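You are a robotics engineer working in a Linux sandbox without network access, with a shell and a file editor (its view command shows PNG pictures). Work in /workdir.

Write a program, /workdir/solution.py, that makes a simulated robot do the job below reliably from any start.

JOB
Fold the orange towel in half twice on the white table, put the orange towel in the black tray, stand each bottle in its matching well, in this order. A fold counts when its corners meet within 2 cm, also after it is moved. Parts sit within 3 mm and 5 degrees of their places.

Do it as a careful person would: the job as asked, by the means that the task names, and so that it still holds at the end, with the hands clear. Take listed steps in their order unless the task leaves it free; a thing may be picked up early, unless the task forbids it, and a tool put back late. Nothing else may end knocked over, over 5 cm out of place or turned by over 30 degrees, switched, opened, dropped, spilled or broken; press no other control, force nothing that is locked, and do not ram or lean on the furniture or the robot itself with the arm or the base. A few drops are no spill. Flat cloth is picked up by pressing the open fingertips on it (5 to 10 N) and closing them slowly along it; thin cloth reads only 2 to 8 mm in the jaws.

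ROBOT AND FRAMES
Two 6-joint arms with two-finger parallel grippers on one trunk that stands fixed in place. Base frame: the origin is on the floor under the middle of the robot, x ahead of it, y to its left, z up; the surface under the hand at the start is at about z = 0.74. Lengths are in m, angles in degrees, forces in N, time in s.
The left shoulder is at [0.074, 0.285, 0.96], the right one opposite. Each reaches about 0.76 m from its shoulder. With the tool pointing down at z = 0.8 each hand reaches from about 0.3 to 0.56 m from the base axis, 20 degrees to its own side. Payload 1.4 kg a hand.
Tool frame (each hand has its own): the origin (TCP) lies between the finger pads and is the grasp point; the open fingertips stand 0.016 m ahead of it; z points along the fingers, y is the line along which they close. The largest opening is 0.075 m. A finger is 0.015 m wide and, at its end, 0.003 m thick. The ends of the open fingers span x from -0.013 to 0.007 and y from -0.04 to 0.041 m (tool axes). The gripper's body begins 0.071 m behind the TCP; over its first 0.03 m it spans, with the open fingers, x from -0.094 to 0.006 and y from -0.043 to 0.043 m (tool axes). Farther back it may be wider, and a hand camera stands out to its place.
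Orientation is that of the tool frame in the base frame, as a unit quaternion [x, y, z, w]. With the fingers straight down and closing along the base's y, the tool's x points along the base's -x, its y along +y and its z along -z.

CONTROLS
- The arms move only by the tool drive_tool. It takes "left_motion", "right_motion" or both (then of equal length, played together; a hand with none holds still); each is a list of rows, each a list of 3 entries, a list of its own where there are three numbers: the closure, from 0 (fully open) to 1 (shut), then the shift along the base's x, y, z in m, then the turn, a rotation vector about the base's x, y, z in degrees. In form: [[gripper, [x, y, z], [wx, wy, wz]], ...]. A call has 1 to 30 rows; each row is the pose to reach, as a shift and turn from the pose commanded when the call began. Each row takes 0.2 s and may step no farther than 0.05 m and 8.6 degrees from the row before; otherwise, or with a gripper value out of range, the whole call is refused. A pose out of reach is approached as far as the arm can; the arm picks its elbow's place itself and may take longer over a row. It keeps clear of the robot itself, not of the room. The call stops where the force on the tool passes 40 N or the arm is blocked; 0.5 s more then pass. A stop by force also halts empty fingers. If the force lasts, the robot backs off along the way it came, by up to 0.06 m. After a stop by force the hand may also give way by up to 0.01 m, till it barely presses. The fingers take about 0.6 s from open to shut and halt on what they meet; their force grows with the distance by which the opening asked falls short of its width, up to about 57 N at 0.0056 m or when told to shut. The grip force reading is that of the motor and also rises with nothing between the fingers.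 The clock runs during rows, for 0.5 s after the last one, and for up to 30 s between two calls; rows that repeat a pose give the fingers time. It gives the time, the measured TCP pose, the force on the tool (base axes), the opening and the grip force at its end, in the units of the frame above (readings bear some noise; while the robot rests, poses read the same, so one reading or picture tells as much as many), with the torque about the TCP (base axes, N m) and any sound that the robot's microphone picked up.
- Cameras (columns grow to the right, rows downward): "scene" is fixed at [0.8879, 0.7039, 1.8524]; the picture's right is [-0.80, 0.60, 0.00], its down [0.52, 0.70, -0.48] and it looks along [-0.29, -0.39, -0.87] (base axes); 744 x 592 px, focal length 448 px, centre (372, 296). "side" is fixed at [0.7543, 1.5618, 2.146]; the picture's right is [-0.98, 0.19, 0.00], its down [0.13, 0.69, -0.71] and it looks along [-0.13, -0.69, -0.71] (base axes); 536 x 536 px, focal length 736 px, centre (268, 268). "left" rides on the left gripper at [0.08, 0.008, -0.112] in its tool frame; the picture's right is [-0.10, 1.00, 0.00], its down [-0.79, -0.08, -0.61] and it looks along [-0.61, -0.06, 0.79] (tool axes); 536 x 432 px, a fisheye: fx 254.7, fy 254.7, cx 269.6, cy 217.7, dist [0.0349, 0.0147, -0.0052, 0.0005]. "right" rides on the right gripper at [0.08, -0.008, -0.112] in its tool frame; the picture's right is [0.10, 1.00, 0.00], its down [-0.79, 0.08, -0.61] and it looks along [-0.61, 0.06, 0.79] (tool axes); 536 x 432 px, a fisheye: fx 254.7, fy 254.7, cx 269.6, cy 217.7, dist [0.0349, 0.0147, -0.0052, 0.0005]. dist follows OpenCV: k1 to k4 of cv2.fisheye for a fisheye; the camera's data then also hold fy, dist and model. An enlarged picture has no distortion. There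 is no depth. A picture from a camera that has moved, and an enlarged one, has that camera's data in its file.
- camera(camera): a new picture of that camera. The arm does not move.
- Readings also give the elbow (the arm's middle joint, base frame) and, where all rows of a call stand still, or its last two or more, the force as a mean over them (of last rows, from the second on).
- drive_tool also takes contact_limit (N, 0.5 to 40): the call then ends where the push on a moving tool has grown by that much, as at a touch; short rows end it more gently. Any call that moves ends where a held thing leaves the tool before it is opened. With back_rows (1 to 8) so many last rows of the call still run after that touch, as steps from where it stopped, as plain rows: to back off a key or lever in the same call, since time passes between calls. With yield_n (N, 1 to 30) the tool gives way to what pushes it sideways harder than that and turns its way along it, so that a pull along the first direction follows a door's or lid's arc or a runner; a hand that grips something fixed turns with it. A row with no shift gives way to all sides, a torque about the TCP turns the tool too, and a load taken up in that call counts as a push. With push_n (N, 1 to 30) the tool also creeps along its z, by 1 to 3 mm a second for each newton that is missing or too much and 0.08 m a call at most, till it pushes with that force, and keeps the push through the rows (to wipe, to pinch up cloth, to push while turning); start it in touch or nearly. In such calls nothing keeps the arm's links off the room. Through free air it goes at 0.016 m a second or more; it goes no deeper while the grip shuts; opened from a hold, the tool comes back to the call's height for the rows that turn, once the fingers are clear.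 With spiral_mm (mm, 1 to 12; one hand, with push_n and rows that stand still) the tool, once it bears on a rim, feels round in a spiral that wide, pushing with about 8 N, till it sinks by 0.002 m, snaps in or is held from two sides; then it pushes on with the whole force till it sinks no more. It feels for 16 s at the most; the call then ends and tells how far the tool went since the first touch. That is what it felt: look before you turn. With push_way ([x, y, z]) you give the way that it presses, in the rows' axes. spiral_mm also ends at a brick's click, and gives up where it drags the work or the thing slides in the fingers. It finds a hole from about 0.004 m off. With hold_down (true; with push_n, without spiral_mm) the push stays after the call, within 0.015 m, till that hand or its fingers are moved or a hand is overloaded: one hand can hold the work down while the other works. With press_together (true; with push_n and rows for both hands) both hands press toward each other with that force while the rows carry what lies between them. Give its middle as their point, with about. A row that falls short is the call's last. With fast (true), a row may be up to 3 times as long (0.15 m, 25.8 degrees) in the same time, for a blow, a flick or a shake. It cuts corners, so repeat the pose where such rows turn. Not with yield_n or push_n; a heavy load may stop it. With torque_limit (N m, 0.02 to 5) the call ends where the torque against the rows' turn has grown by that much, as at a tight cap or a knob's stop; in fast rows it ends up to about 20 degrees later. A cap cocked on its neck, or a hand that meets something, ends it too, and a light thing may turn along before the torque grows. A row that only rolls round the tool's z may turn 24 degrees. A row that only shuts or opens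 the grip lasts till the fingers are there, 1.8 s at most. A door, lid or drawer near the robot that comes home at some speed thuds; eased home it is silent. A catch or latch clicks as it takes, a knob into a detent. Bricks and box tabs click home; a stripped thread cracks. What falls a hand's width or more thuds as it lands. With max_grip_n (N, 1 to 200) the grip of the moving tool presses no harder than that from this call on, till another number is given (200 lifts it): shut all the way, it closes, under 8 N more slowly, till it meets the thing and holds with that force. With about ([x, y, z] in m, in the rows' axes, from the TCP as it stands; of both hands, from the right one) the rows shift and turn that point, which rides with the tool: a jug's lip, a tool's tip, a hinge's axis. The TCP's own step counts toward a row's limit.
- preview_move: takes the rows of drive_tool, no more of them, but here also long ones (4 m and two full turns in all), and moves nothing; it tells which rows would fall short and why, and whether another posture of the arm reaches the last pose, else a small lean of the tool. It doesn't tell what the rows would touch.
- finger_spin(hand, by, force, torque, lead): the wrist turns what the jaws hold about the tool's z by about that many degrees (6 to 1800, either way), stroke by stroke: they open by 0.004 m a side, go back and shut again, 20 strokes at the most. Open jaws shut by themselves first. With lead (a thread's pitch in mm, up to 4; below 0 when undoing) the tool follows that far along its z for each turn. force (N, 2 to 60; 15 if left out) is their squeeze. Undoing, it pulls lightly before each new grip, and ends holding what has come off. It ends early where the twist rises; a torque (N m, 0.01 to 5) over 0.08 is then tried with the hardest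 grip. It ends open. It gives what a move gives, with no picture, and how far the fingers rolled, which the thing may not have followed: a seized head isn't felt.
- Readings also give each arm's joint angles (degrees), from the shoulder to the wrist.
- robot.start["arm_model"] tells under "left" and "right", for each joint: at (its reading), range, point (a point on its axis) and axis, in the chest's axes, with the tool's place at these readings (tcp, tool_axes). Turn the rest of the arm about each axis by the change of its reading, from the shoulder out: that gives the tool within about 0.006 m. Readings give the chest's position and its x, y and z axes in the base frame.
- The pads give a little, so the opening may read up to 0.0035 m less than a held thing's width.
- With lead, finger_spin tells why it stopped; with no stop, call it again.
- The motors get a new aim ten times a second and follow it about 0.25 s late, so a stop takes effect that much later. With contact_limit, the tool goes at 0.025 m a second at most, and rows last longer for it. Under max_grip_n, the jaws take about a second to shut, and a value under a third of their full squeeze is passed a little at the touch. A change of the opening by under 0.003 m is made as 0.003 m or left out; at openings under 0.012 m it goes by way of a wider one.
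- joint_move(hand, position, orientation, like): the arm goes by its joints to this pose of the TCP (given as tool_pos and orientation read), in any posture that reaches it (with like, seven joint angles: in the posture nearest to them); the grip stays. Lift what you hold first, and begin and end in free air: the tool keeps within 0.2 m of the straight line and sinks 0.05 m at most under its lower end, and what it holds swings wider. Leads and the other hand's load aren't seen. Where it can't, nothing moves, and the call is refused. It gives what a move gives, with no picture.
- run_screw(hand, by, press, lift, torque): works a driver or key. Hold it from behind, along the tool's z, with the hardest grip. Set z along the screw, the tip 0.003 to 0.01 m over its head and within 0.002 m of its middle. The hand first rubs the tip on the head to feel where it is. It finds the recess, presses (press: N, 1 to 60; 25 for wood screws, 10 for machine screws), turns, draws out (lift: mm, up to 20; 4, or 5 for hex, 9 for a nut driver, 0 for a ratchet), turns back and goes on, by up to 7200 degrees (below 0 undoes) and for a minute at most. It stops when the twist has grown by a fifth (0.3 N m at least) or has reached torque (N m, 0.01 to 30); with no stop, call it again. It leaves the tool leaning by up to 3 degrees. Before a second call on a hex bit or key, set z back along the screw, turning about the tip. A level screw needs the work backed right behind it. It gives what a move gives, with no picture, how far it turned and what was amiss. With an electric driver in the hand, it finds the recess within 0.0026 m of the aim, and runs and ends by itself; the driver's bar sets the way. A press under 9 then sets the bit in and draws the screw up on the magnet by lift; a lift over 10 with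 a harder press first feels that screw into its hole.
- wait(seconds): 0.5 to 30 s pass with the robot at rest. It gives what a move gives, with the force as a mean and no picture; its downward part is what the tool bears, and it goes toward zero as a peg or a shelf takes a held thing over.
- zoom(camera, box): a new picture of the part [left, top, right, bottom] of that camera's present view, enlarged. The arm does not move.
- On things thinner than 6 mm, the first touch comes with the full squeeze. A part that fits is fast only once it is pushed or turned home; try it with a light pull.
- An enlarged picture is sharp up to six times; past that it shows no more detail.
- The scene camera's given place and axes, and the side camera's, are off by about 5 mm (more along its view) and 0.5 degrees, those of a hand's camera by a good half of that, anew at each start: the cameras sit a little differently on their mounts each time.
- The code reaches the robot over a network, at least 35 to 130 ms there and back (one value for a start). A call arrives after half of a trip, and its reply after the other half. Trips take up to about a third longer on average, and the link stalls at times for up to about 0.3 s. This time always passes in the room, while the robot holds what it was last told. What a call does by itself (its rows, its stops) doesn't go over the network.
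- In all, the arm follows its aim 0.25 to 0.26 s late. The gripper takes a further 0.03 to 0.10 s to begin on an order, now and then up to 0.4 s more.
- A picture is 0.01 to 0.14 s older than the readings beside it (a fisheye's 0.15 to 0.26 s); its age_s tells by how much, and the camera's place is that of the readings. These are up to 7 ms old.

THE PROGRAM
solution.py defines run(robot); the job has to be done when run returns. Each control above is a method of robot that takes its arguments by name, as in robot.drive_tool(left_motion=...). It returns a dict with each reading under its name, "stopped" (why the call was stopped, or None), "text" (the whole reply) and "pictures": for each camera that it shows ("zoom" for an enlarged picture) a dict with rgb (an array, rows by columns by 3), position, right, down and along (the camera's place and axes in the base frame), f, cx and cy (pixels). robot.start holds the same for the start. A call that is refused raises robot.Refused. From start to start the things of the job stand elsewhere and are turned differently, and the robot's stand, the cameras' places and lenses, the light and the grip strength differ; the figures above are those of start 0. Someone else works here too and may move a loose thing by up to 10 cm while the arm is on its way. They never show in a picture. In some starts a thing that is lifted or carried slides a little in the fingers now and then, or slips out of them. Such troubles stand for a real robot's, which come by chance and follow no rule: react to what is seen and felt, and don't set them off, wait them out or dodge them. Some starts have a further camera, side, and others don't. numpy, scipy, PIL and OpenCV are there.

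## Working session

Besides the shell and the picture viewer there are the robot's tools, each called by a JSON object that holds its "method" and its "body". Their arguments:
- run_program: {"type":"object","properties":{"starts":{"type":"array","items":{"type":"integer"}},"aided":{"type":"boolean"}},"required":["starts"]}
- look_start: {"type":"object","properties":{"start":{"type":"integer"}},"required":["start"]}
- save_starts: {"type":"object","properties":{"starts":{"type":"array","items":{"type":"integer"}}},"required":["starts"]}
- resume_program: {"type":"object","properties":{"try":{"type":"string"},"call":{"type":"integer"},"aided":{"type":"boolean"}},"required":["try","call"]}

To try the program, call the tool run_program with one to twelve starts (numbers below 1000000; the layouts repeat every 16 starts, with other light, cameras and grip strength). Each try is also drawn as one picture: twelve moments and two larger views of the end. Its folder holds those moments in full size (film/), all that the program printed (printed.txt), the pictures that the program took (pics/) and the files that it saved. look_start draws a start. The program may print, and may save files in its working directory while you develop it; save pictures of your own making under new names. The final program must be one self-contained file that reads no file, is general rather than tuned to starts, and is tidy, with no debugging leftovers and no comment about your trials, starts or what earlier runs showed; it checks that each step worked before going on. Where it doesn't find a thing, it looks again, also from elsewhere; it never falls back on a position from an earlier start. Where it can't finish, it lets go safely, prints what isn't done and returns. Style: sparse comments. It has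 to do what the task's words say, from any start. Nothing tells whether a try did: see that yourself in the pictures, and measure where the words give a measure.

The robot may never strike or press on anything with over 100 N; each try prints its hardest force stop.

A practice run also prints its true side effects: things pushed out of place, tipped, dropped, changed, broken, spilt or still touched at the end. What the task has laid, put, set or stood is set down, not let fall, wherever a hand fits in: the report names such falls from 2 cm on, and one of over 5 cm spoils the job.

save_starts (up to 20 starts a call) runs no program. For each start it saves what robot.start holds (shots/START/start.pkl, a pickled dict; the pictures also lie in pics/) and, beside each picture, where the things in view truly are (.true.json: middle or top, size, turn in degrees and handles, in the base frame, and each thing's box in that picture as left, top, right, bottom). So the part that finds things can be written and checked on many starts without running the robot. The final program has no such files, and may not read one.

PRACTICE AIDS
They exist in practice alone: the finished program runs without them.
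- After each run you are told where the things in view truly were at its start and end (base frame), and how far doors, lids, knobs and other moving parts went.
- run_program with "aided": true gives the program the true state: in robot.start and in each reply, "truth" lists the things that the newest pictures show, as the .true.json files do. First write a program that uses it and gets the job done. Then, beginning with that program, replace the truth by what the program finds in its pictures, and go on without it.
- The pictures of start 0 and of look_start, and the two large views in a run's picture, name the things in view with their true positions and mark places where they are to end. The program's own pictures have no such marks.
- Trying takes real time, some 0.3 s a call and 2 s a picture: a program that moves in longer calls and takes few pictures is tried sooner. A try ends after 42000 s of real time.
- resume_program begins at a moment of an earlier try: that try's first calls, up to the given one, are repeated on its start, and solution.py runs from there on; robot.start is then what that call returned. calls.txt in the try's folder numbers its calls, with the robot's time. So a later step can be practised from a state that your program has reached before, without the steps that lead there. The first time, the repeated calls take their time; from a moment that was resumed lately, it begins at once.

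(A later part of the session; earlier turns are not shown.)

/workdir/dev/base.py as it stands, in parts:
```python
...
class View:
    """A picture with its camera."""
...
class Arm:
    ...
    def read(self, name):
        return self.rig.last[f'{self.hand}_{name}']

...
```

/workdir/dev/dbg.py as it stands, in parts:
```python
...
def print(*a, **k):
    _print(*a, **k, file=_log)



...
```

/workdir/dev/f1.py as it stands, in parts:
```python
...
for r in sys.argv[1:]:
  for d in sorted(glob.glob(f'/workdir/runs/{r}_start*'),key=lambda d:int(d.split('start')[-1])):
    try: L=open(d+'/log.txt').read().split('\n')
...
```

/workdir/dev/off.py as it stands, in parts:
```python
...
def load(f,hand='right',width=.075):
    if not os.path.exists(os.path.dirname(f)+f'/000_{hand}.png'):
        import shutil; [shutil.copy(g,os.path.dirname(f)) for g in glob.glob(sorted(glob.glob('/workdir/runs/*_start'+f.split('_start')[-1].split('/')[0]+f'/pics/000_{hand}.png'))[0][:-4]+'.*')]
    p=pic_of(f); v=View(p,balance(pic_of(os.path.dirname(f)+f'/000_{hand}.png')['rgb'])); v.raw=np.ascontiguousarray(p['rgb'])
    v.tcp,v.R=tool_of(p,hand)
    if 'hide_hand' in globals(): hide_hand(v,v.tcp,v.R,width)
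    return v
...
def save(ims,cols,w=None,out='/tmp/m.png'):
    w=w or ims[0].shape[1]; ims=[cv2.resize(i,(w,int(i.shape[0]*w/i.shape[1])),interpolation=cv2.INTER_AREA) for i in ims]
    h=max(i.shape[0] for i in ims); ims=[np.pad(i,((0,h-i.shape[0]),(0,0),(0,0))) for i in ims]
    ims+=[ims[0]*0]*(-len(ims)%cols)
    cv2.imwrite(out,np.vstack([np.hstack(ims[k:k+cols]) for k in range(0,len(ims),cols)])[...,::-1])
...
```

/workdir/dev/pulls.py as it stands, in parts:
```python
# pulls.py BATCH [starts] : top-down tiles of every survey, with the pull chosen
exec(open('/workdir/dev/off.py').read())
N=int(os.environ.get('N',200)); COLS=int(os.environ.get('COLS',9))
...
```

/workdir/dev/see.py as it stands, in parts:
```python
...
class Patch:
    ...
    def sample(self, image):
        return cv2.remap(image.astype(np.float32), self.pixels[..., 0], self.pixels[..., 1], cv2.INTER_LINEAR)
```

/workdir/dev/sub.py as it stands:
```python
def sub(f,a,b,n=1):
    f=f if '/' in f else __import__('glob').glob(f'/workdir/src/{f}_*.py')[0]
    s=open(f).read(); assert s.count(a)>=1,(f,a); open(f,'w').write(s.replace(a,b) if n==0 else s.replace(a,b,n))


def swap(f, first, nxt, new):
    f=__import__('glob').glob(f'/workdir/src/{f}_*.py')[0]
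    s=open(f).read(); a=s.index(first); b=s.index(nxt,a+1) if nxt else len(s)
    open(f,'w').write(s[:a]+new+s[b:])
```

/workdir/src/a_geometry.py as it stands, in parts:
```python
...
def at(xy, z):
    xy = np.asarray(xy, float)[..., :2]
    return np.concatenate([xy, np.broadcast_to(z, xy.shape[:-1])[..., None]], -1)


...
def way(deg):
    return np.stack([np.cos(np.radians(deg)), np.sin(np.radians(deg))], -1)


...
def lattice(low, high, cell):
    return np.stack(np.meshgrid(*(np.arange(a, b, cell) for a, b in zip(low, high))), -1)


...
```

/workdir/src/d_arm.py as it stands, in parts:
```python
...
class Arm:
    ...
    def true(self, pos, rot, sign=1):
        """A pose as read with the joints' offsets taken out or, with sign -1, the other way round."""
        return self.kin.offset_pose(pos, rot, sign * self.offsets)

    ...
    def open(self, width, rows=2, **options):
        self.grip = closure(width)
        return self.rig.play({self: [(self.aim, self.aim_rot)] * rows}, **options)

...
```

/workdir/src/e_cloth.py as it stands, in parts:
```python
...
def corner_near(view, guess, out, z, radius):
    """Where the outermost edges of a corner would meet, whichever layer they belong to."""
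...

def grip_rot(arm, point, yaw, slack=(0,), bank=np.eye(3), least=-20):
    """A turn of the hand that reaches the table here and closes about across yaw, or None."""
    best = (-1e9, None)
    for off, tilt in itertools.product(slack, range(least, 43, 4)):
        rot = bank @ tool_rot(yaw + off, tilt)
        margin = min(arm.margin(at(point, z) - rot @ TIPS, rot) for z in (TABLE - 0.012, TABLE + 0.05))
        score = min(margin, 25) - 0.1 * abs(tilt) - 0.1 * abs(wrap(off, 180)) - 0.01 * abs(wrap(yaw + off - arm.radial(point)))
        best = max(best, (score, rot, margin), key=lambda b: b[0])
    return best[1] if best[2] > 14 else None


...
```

{"method": "run_program", "body": {"starts": [172,173,174,175,176,177,178,179,180,181,184,186], "aided": true}}

```text
start 172: the program ran to its end; ended at 712 s after 501 calls; force stops 0; side effects: none; picture: runs/146_start172/film.png
truly, at the start (base frame, m): orange towel middle [0.568, 0.34, 0.758], its own corners [[0.517, 0.393, 0.743], [0.452, 0.284, 0.743], [0.734, 0.286, 0.746], [0.581, 0.444, 0.743]], 36% lying open; white table top [0.65, 0.115, 0.74], turned -90.0 degrees; black tray top [0.47, -0.108, 0.744], turned -90.0 degrees; glaze bottle middle [0.397, -0.325, 0.795], turned 175.0 degrees; polish bottle middle [0.549, -0.28, 0.795], turned -102.0 degrees; sealant bottle middle [0.729, -0.203, 0.79], turned 67.0 degrees; compound bottle middle [0.321, -0.295, 0.79], turned -160.0 degrees; wax bottle middle [0.527, -0.355, 0.785], turned 179.0 degrees; black tray middle [0.47, -0.075, 0.755], turned -90.0 degrees; timing belt middle [0.53, -0.735, 0.751], turned 0.0 degrees; brown kit box lid flap middle [0.485, -0.841, 0.741], turned to 0.0 degrees (shut 90.0, open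 0.0); brown kit box left lid wing middle [0.374, -0.943, 0.741], turned to 0.0 degrees (shut 90.0, open 0.0)
truly, at the end (base frame, m): orange towel middle [0.462, -0.107, 0.756], its own corners [[0.371, -0.022, 0.758], [0.377, -0.026, 0.753], [0.377, -0.027, 0.747], [0.372, -0.037, 0.768]], 26% lying open; white table top [0.65, 0.115, 0.74], turned -90.0 degrees; black tray top [0.471, -0.108, 0.744], turned -90.0 degrees; glaze bottle middle [0.58, 0.045, 0.799], turned 164.0 degrees; polish bottle middle [0.526, 0.045, 0.799], turned -92.0 degrees; sealant bottle middle [0.472, 0.045, 0.794], turned 47.0 degrees; compound bottle middle [0.417, 0.044, 0.794], turned -170.0 degrees; wax bottle middle [0.363, 0.044, 0.789], turned -161.0 degrees
truly, parts that move: brown kit box lid flap turns from 90 (shut) to 0 (open) degrees: 0 at the start, 0 to 0 on the way, 0 at the end; brown kit box left lid wing turns from 90 (shut) to 0 (open) degrees: 0 at the start, 0 to 0 on the way, 0 at the end
Done.

start 173: the program ran to its end; ended at 1271 s after 840 calls; force stops 0; side effects: none; picture: runs/146_start173/film.png
truly, at the start (base frame, m): orange towel middle [0.463, 0.168, 0.761], its own corners [[0.446, 0.237, 0.743], [0.363, 0.152, 0.743], [0.596, 0.103, 0.743], [0.467, 0.261, 0.757]], 29% lying open; white table top [0.65, 0.015, 0.74], turned -90.0 degrees; black tray top [0.47, -0.208, 0.744], turned -90.0 degrees; glaze bottle middle [0.339, -0.383, 0.795], turned 102.0 degrees; polish bottle middle [0.507, -0.378, 0.795], turned -86.0 degrees; sealant bottle middle [0.317, -0.462, 0.79], turned 25.0 degrees; compound bottle middle [0.4, -0.479, 0.79], turned -57.0 degrees; wax bottle middle [0.639, -0.391, 0.785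], turned -43.0 degrees; black tray middle [0.47, -0.175, 0.755], turned -90.0 degrees
truly, at the end (base frame, m): orange towel middle [0.471, -0.204, 0.757], its own corners [[0.386, -0.13, 0.771], [0.385, -0.115, 0.758], [0.389, -0.12, 0.752], [0.382, -0.123, 0.747]], 26% lying open; white table top [0.65, 0.015, 0.74], turned -90.0 degrees; black tray top [0.47, -0.208, 0.744], turned -90.0 degrees; glaze bottle middle [0.579, -0.056, 0.799], turned 152.0 degrees; polish bottle middle [0.525, -0.055, 0.799], turned -66.0 degrees; sealant bottle middle [0.469, -0.056, 0.794], turned 55.0 degrees; compound bottle middle [0.416, -0.056, 0.794], turned -27.0 degrees; wax bottle middle [0.363, -0.055, 0.789], turned -23.0 degrees; black tray middle [0.47, -0.175, 0.755], turned -90.0 degrees
Done.

start 174: the program ran to its end; ended at 690 s after 503 calls; force stops 0; side effects: none; picture: runs/146_start174/film.png
truly, at the start (base frame, m): orange towel middle [0.505, 0.301, 0.761], its own corners [[0.462, 0.36, 0.743], [0.394, 0.252, 0.743], [0.676, 0.253, 0.745], [0.519, 0.42, 0.744]], 30% lying open; white table top [0.65, 0.115, 0.74], turned -90.0 degrees; black tray top [0.47, -0.108, 0.744], turned -90.0 degrees; glaze bottle middle [0.437, -0.388, 0.795], turned -154.0 degrees; polish bottle middle [0.514, -0.387, 0.795], turned -126.0 degrees; sealant bottle middle [0.534, -0.306, 0.79], turned -42.0 degrees; compound bottle middle [0.339, -0.334, 0.79], turned 60.0 degrees; wax bottle middle [0.788, -0.207, 0.785], turned 98.0 degrees; black tray middle [0.47, -0.075, 0.755], turned -90.0 degrees
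truly, at the end (base frame, m): orange towel middle [0.457, -0.109, 0.757], its own corners [[0.367, -0.029, 0.759], [0.363, -0.037, 0.754], [0.362, -0.037, 0.749], [0.36, -0.046, 0.769]], 26% lying open; white table top [0.65, 0.115, 0.74], turned -90.0 degrees; black tray top [0.47, -0.108, 0.744], turned -90.0 degrees; glaze bottle middle [0.579, 0.045, 0.799], turned -122.0 degrees; polish bottle middle [0.526, 0.045, 0.799], turned -107.0 degrees; sealant bottle middle [0.471, 0.045, 0.794], turned -42.0 degrees; compound bottle middle [0.416, 0.044, 0.794], turned 86.0 degrees; wax bottle middle [0.363, 0.044, 0.789], turned 128.0 degrees
Done.

start 175: the program ran to its end; ended at 743 s after 526 calls; force stops 0; side effects: none; picture: runs/146_start175/film.png
truly, at the start (base frame, m): orange towel middle [0.442, 0.337, 0.759], its own corners [[0.431, 0.39, 0.743], [0.325, 0.319, 0.743], [0.594, 0.226, 0.747], [0.461, 0.445, 0.745]], 34% lying open; white table top [0.55, 0.115, 0.74], turned -90.0 degrees; black tray top [0.37, -0.108, 0.744], turned -90.0 degrees; glaze bottle middle [0.284, -0.402, 0.795], turned 40.0 degrees; polish bottle middle [0.578, -0.117, 0.795], turned 149.0 degrees; sealant bottle middle [0.736, -0.26, 0.79], turned 174.0 degrees; compound bottle middle [0.405, -0.394, 0.79], turned 57.0 degrees; wax bottle middle [0.394, -0.316, 0.785], turned 118.0 degrees; black tray middle [0.37, -0.075, 0.755], turned -90.0 degrees; timing belt middle [0.43, -0.735, 0.751], turned 0.0 degrees; brown kit box lid flap middle [0.385, -0.841, 0.741], turned to 0.0 degrees (shut 90.0, open 0.0); brown kit box left lid wing middle [0.274, -0.943, 0.741], turned to 0.0 degrees (shut 90.0, open 0.0)
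truly, at the end (base frame, m): orange towel middle [0.373, -0.103, 0.757], its own corners [[0.297, -0.015, 0.76], [0.293, -0.018, 0.755], [0.289, -0.018, 0.75], [0.282, -0.025, 0.765]], 26% lying open; white table top [0.55, 0.115, 0.74], turned -90.0 degrees; black tray top [0.37, -0.108, 0.744], turned -90.0 degrees; glaze bottle middle [0.478, 0.043, 0.799], turned 139.0 degrees; polish bottle middle [0.424, 0.044, 0.799], turned 133.0 degrees; sealant bottle middle [0.37, 0.044, 0.794], turned 174.0 degrees; compound bottle middle [0.316, 0.045, 0.794], turned 55.0 degrees; wax bottle middle [0.263, 0.044, 0.789], turned -169.0 degrees; timing belt middle [0.43, -0.735, 0.751], turned 0.0 degrees; black tray middle [0.37, -0.075, 0.755], turned -90.0 degrees
truly, parts that move: brown kit box lid flap turns from 90 (shut) to 0 (open) degrees: 0 at the start, 0 to 0 on the way, 0 at the end; brown kit box left lid wing turns from 90 (shut) to 0 (open) degrees: 0 at the start, 0 to 0 on the way, 0 at the end
Done.

start 176: the program ran to its end; ended at 698 s after 481 calls; force stops 0; side effects: none; picture: runs/146_start176/film.png
truly, at the start (base frame, m): orange towel middle [0.423, 0.229, 0.76], its own corners [[0.398, 0.278, 0.743], [0.293, 0.218, 0.743], [0.557, 0.095, 0.746], [0.434, 0.325, 0.747]], 35% lying open; white table top [0.55, 0.065, 0.74], turned -90.0 degrees; black tray top [0.37, -0.158, 0.744], turned -90.0 degrees; glaze bottle middle [0.266, -0.332, 0.795], turned 4.0 degrees; polish bottle middle [0.383, -0.345, 0.795], turned -53.0 degrees; sealant bottle middle [0.661, -0.224, 0.79], turned -32.0 degrees; compound bottle middle [0.274, -0.435, 0.79], turned 103.0 degrees; wax bottle middle [0.682, -0.352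, 0.785], turned -171.0 degrees; black tray middle [0.37, -0.125, 0.755], turned -90.0 degrees
truly, at the end (base frame, m): orange towel middle [0.358, -0.15, 0.756], its own corners [[0.268, -0.074, 0.769], [0.265, -0.06, 0.749], [0.263, -0.078, 0.75], [0.269, -0.091, 0.747]], 27% lying open; white table top [0.55, 0.065, 0.74], turned -90.0 degrees; black tray top [0.37, -0.158, 0.744], turned -90.0 degrees; glaze bottle middle [0.477, -0.006, 0.799], turned 104.0 degrees; polish bottle middle [0.423, -0.006, 0.799], turned -3.0 degrees; sealant bottle middle [0.371, -0.005, 0.794], turned -2.0 degrees; compound bottle middle [0.315, -0.005, 0.794], turned 153.0 degrees; wax bottle middle [0.263, -0.005, 0.789], turned -91.0 degrees; black tray middle [0.37, -0.125, 0.755], turned -90.0 degrees
Done.

start 177: the program ran to its end; ended at 794 s after 555 calls; force stops 0; side effects: none; picture: runs/146_start177/film.png
truly, at the start (base frame, m): orange towel middle [0.506, 0.284, 0.761], its own corners [[0.497, 0.341, 0.743], [0.38, 0.297, 0.743], [0.609, 0.182, 0.745], [0.541, 0.387, 0.744]], 31% lying open; white table top [0.6, 0.065, 0.74], turned -90.0 degrees; black tray top [0.42, -0.158, 0.744], turned -90.0 degrees; glaze bottle middle [0.331, -0.355, 0.795], turned 174.0 degrees; polish bottle middle [0.449, -0.423, 0.795], turned 26.0 degrees; sealant bottle middle [0.375, -0.418, 0.79], turned -113.0 degrees; compound bottle middle [0.449, -0.331, 0.79], turned 153.0 degrees; wax bottle middle [0.698, -0.322, 0.785], turned 121.0 degrees; black tray middle [0.42, -0.125, 0.755], turned -90.0 degrees
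truly, at the end (base frame, m): orange towel middle [0.421, -0.14, 0.756], its own corners [[0.342, -0.061, 0.766], [0.34, -0.046, 0.76], [0.345, -0.047, 0.752], [0.337, -0.058, 0.747]], 26% lying open; white table top [0.6, 0.065, 0.74], turned -90.0 degrees; black tray top [0.42, -0.158, 0.744], turned -90.0 degrees; glaze bottle middle [0.53, -0.006, 0.799], turned -116.0 degrees; polish bottle middle [0.474, -0.006, 0.799], turned 56.0 degrees; sealant bottle middle [0.42, -0.006, 0.794], turned -93.0 degrees; compound bottle middle [0.366, -0.005, 0.794], turned 129.0 degrees; wax bottle middle [0.314, -0.005, 0.789], turned 171.0 degrees; black tray middle [0.42, -0.125, 0.755], turned -90.0 degrees
Done.

start 178: the program ran to its end; ended at 1126 s after 793 calls; force stops 0; side effects: none; picture: runs/146_start178/film.png
truly, at the start (base frame, m): orange towel middle [0.401, 0.299, 0.761], its own corners [[0.381, 0.376, 0.743], [0.305, 0.28, 0.743], [0.555, 0.202, 0.746], [0.42, 0.399, 0.753]], 31% lying open; white table top [0.5, 0.165, 0.74], turned -90.0 degrees; black tray top [0.32, -0.058, 0.744], turned -90.0 degrees; glaze bottle middle [0.23, -0.24, 0.795], turned -153.0 degrees; polish bottle middle [0.319, -0.304, 0.795], turned 35.0 degrees; sealant bottle middle [0.592, -0.2, 0.79], turned -62.0 degrees; compound bottle middle [0.459, -0.337, 0.79], turned 74.0 degrees; wax bottle middle [0.611, -0.043, 0.785], turned -3.0 degrees; black tray middle [0.32, -0.025, 0.755], turned -90.0 degrees
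truly, at the end (base frame, m): orange towel middle [0.326, -0.063, 0.757], its own corners [[0.253, 0.035, 0.759], [0.247, 0.023, 0.756], [0.247, 0.024, 0.75], [0.252, 0.026, 0.768]], 26% lying open; white table top [0.5, 0.165, 0.74], turned -90.0 degrees; black tray top [0.32, -0.058, 0.744], turned -90.0 degrees; glaze bottle middle [0.427, 0.094, 0.799], turned -12.0 degrees; polish bottle middle [0.374, 0.094, 0.799], turned 36.0 degrees; sealant bottle middle [0.32, 0.094, 0.794], turned -43.0 degrees; compound bottle middle [0.266, 0.093, 0.794], turned -6.0 degrees; wax bottle middle [0.213, 0.095, 0.789], turned -122.0 degrees; timing belt middle [0.38, -0.685, 0.751], turned 0.0 degrees
truly, parts that move: brown kit box lid flap turns from 90 (shut) to 0 (open) degrees: 0 at the start, 0 to 0 on the way, 0 at the end
Done.

start 179: the program ran to its end; ended at 666 s after 467 calls; force stops 0; side effects: none; picture: runs/146_start179/film.png
truly, at the start (base frame, m): orange towel middle [0.486, 0.254, 0.76], its own corners [[0.396, 0.308, 0.743], [0.38, 0.19, 0.743], [0.67, 0.215, 0.745], [0.472, 0.356, 0.745]], 33% lying open; white table top [0.6, 0.065, 0.74], turned -90.0 degrees; black tray top [0.42, -0.158, 0.744], turned -90.0 degrees; glaze bottle middle [0.506, -0.456, 0.795], turned -60.0 degrees; polish bottle middle [0.4, -0.483, 0.795], turned 138.0 degrees; sealant bottle middle [0.682, -0.286, 0.79], turned 160.0 degrees; compound bottle middle [0.368, -0.352, 0.79], turned 158.0 degrees; wax bottle middle [0.59, -0.333, 0.785], turned 37.0 degrees; black tray middle [0.42, -0.125, 0.755], turned -90.0 degrees
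truly, at the end (base frame, m): orange towel middle [0.417, -0.142, 0.756], its own corners [[0.336, -0.05, 0.759], [0.336, -0.051, 0.753], [0.339, -0.057, 0.748], [0.333, -0.061, 0.769]], 25% lying open; white table top [0.6, 0.065, 0.74], turned -90.0 degrees; black tray top [0.42, -0.158, 0.744], turned -90.0 degrees; glaze bottle middle [0.529, -0.006, 0.799], turned -10.0 degrees; polish bottle middle [0.473, -0.006, 0.799], turned 168.0 degrees; sealant bottle middle [0.42, -0.005, 0.794], turned 179.0 degrees; compound bottle middle [0.366, -0.006, 0.794], turned 167.0 degrees; wax bottle middle [0.313, -0.005, 0.789], turned 80.0 degrees; black tray middle [0.42, -0.125, 0.755], turned -90.0 degrees
truly, parts that move: brown kit box lid flap turns from 90 (shut) to 0 (open) degrees: 0 at the start, 0 to 0 on the way, 0 at the end
Done.

start 180: the program ran to its end; ended at 662 s after 456 calls; force stops 0; side effects: none; picture: runs/146_start180/film.png
truly, at the start (base frame, m): orange towel middle [0.543, 0.241, 0.76], its own corners [[0.516, 0.29, 0.743], [0.416, 0.228, 0.743], [0.679, 0.142, 0.745], [0.58, 0.362, 0.744]], 34% lying open; white table top [0.65, 0.015, 0.74], turned -90.0 degrees; black tray top [0.47, -0.208, 0.744], turned -90.0 degrees; glaze bottle middle [0.37, -0.38, 0.795], turned -150.0 degrees; polish bottle middle [0.534, -0.501, 0.795], turned -34.0 degrees; sealant bottle middle [0.709, -0.353, 0.79], turned -66.0 degrees; compound bottle middle [0.383, -0.514, 0.79], turned -171.0 degrees; wax bottle middle [0.491, -0.424, 0.785], turned 53.0 degrees; black tray middle [0.47, -0.175, 0.755], turned -90.0 degrees
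truly, at the end (base frame, m): orange towel middle [0.463, -0.205, 0.758], its own corners [[0.362, -0.134, 0.76], [0.367, -0.131, 0.755], [0.366, -0.138, 0.749], [0.366, -0.147, 0.769]], 26% lying open; white table top [0.65, 0.015, 0.74], turned -90.0 degrees; black tray top [0.47, -0.208, 0.744], turned -90.0 degrees; glaze bottle middle [0.579, -0.056, 0.799], turned -114.0 degrees; polish bottle middle [0.523, -0.056, 0.799], turned -14.0 degrees; sealant bottle middle [0.469, -0.055, 0.794], turned -69.0 degrees; compound bottle middle [0.415, -0.055, 0.794], turned -131.0 degrees; wax bottle middle [0.363, -0.055, 0.789], turned 84.0 degrees; black tray middle [0.47, -0.175, 0.755], turned -90.0 degrees
truly, parts that move: brown kit box lid flap turns from 90 (shut) to 0 (open) degrees: 0 at the start, 0 to 0 on the way, 0 at the end
Done.

start 181: the program ran to its end; ended at 655 s after 444 calls; force stops 0; side effects: none; picture: runs/146_start181/film.png
truly, at the start (base frame, m): orange towel middle [0.368, 0.237, 0.761], its own corners [[0.336, 0.307, 0.743], [0.25, 0.215, 0.743], [0.524, 0.147, 0.746], [0.393, 0.35, 0.746]], 30% lying open; white table top [0.5, 0.015, 0.74], turned -90.0 degrees; black tray top [0.32, -0.208, 0.744], turned -90.0 degrees; glaze bottle middle [0.297, -0.411, 0.795], turned -22.0 degrees; polish bottle middle [0.202, -0.494, 0.795], turned -43.0 degrees; sealant bottle middle [0.614, -0.326, 0.79], turned 104.0 degrees; compound bottle middle [0.535, -0.355, 0.79], turned 24.0 degrees; wax bottle middle [0.464, -0.414, 0.785], turned -92.0 degrees; black tray middle [0.32, -0.175, 0.755], turned -90.0 degrees; timing belt middle [0.38, -0.835, 0.751], turned 0.0 degrees; brown kit box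 lid flap middle [0.335, -0.94, 0.741], turned to 0.0 degrees (shut 90.0, open 0.0)
truly, at the end (base frame, m): orange towel middle [0.318, -0.193, 0.756], its own corners [[0.233, -0.103, 0.757], [0.23, -0.106, 0.752], [0.229, -0.116, 0.747], [0.241, -0.112, 0.769]], 26% lying open; white table top [0.5, 0.015, 0.74], turned -90.0 degrees; black tray top [0.32, -0.208, 0.744], turned -90.0 degrees; glaze bottle middle [0.427, -0.056, 0.799], turned -31.0 degrees; polish bottle middle [0.374, -0.056, 0.799], turned 7.0 degrees; sealant bottle middle [0.32, -0.056, 0.794], turned 105.0 degrees; compound bottle middle [0.266, -0.055, 0.794], turned 164.0 degrees; wax bottle middle [0.212, -0.055, 0.789], turned 28.0 degrees; black tray middle [0.32, -0.175, 0.755], turned -90.0 degrees
truly, parts that move: brown kit box lid flap turns from 90 (shut) to 0 (open) degrees: 0 at the start, 0 to 0 on the way, 0 at the end
Done.

start 184: the program ran to its end; ended at 883 s after 626 calls; force stops 0; side effects: none; picture: runs/146_start184/film.png
truly, at the start (base frame, m): orange towel middle [0.514, 0.331, 0.757], its own corners [[0.42, 0.381, 0.743], [0.425, 0.267, 0.743], [0.696, 0.282, 0.746], [0.507, 0.446, 0.744]], 37% lying open; white table top [0.6, 0.165, 0.74], turned -90.0 degrees; black tray top [0.42, -0.058, 0.744], turned -90.0 degrees; glaze bottle middle [0.317, -0.303, 0.795], turned -42.0 degrees; polish bottle middle [0.559, -0.305, 0.795], turned 73.0 degrees; sealant bottle middle [0.497, -0.231, 0.79], turned 166.0 degrees; compound bottle middle [0.666, -0.306, 0.79], turned -68.0 degrees; wax bottle middle [0.35, -0.231, 0.785], turned 157.0 degrees; black tray middle [0.42, -0.025, 0.755], turned -90.0 degrees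; timing belt middle [0.48, -0.685, 0.751], turned 0.0 degrees; brown kit box lid flap middle [0.435, -0.791, 0.741], turned to 0.0 degrees (shut 90.0, open 0.0)
truly, at the end (base frame, m): orange towel middle [0.415, -0.059, 0.756], its own corners [[0.331, 0.025, 0.76], [0.322, 0.022, 0.757], [0.322, 0.023, 0.751], [0.329, 0.01, 0.771]], 26% lying open; white table top [0.6, 0.165, 0.74], turned -90.0 degrees; black tray top [0.42, -0.058, 0.744], turned -90.0 degrees; glaze bottle middle [0.529, 0.096, 0.799], turned -62.0 degrees; polish bottle middle [0.475, 0.096, 0.799], turned 83.0 degrees; sealant bottle middle [0.421, 0.096, 0.794], turned 156.0 degrees; compound bottle middle [0.367, 0.096, 0.794], turned -48.0 degrees; wax bottle middle [0.313, 0.094, 0.789], turned 147.0 degrees; timing belt middle [0.48, -0.685, 0.751], turned 0.0 degrees
truly, parts that move: brown kit box lid flap turns from 90 (shut) to 0 (open) degrees: 0 at the start, 0 to 0 on the way, 0 at the end
Done.

start 186: the program ran to its end; ended at 822 s after 611 calls; force stops 0; side effects: none; picture: runs/146_start186/film.png
truly, at the start (base frame, m): orange towel middle [0.391, 0.441, 0.758], its own corners [[0.297, 0.494, 0.743], [0.282, 0.376, 0.743], [0.572, 0.387, 0.745], [0.384, 0.566, 0.743]], 36% lying open; white table top [0.5, 0.165, 0.74], turned -90.0 degrees; black tray top [0.32, -0.058, 0.744], turned -90.0 degrees; glaze bottle middle [0.537, -0.105, 0.795], turned 32.0 degrees; polish bottle middle [0.228, -0.286, 0.795], turned -157.0 degrees; sealant bottle middle [0.314, -0.278, 0.79], turned -179.0 degrees; compound bottle middle [0.374, -0.335, 0.79], turned 69.0 degrees; wax bottle middle [0.691, -0.154, 0.785], turned -141.0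 degrees; black tray middle [0.32, -0.025, 0.755], turned -90.0 degrees
truly, at the end (base frame, m): orange towel middle [0.31, -0.042, 0.756], its own corners [[0.228, 0.046, 0.751], [0.223, 0.04, 0.749], [0.225, 0.036, 0.764], [0.234, 0.048, 0.76]], 27% lying open; white table top [0.5, 0.165, 0.74], turned -90.0 degrees; black tray top [0.32, -0.058, 0.744], turned -90.0 degrees; glaze bottle middle [0.43, 0.094, 0.799], turned 62.0 degrees; polish bottle middle [0.375, 0.094, 0.799], turned -6.0 degrees; sealant bottle middle [0.32, 0.094, 0.794], turned 161.0 degrees; compound bottle middle [0.265, 0.094, 0.794], turned 59.0 degrees; wax bottle middle [0.213, 0.094, 0.789], turned 12.0 degrees; timing belt middle [0.38, -0.685, 0.751], turned 0.0 degrees
truly, parts that move: brown kit box lid flap turns from 90 (shut) to 0 (open) degrees: 0 at the start, 0 to 0 on the way, 0 at the end
Done.
```

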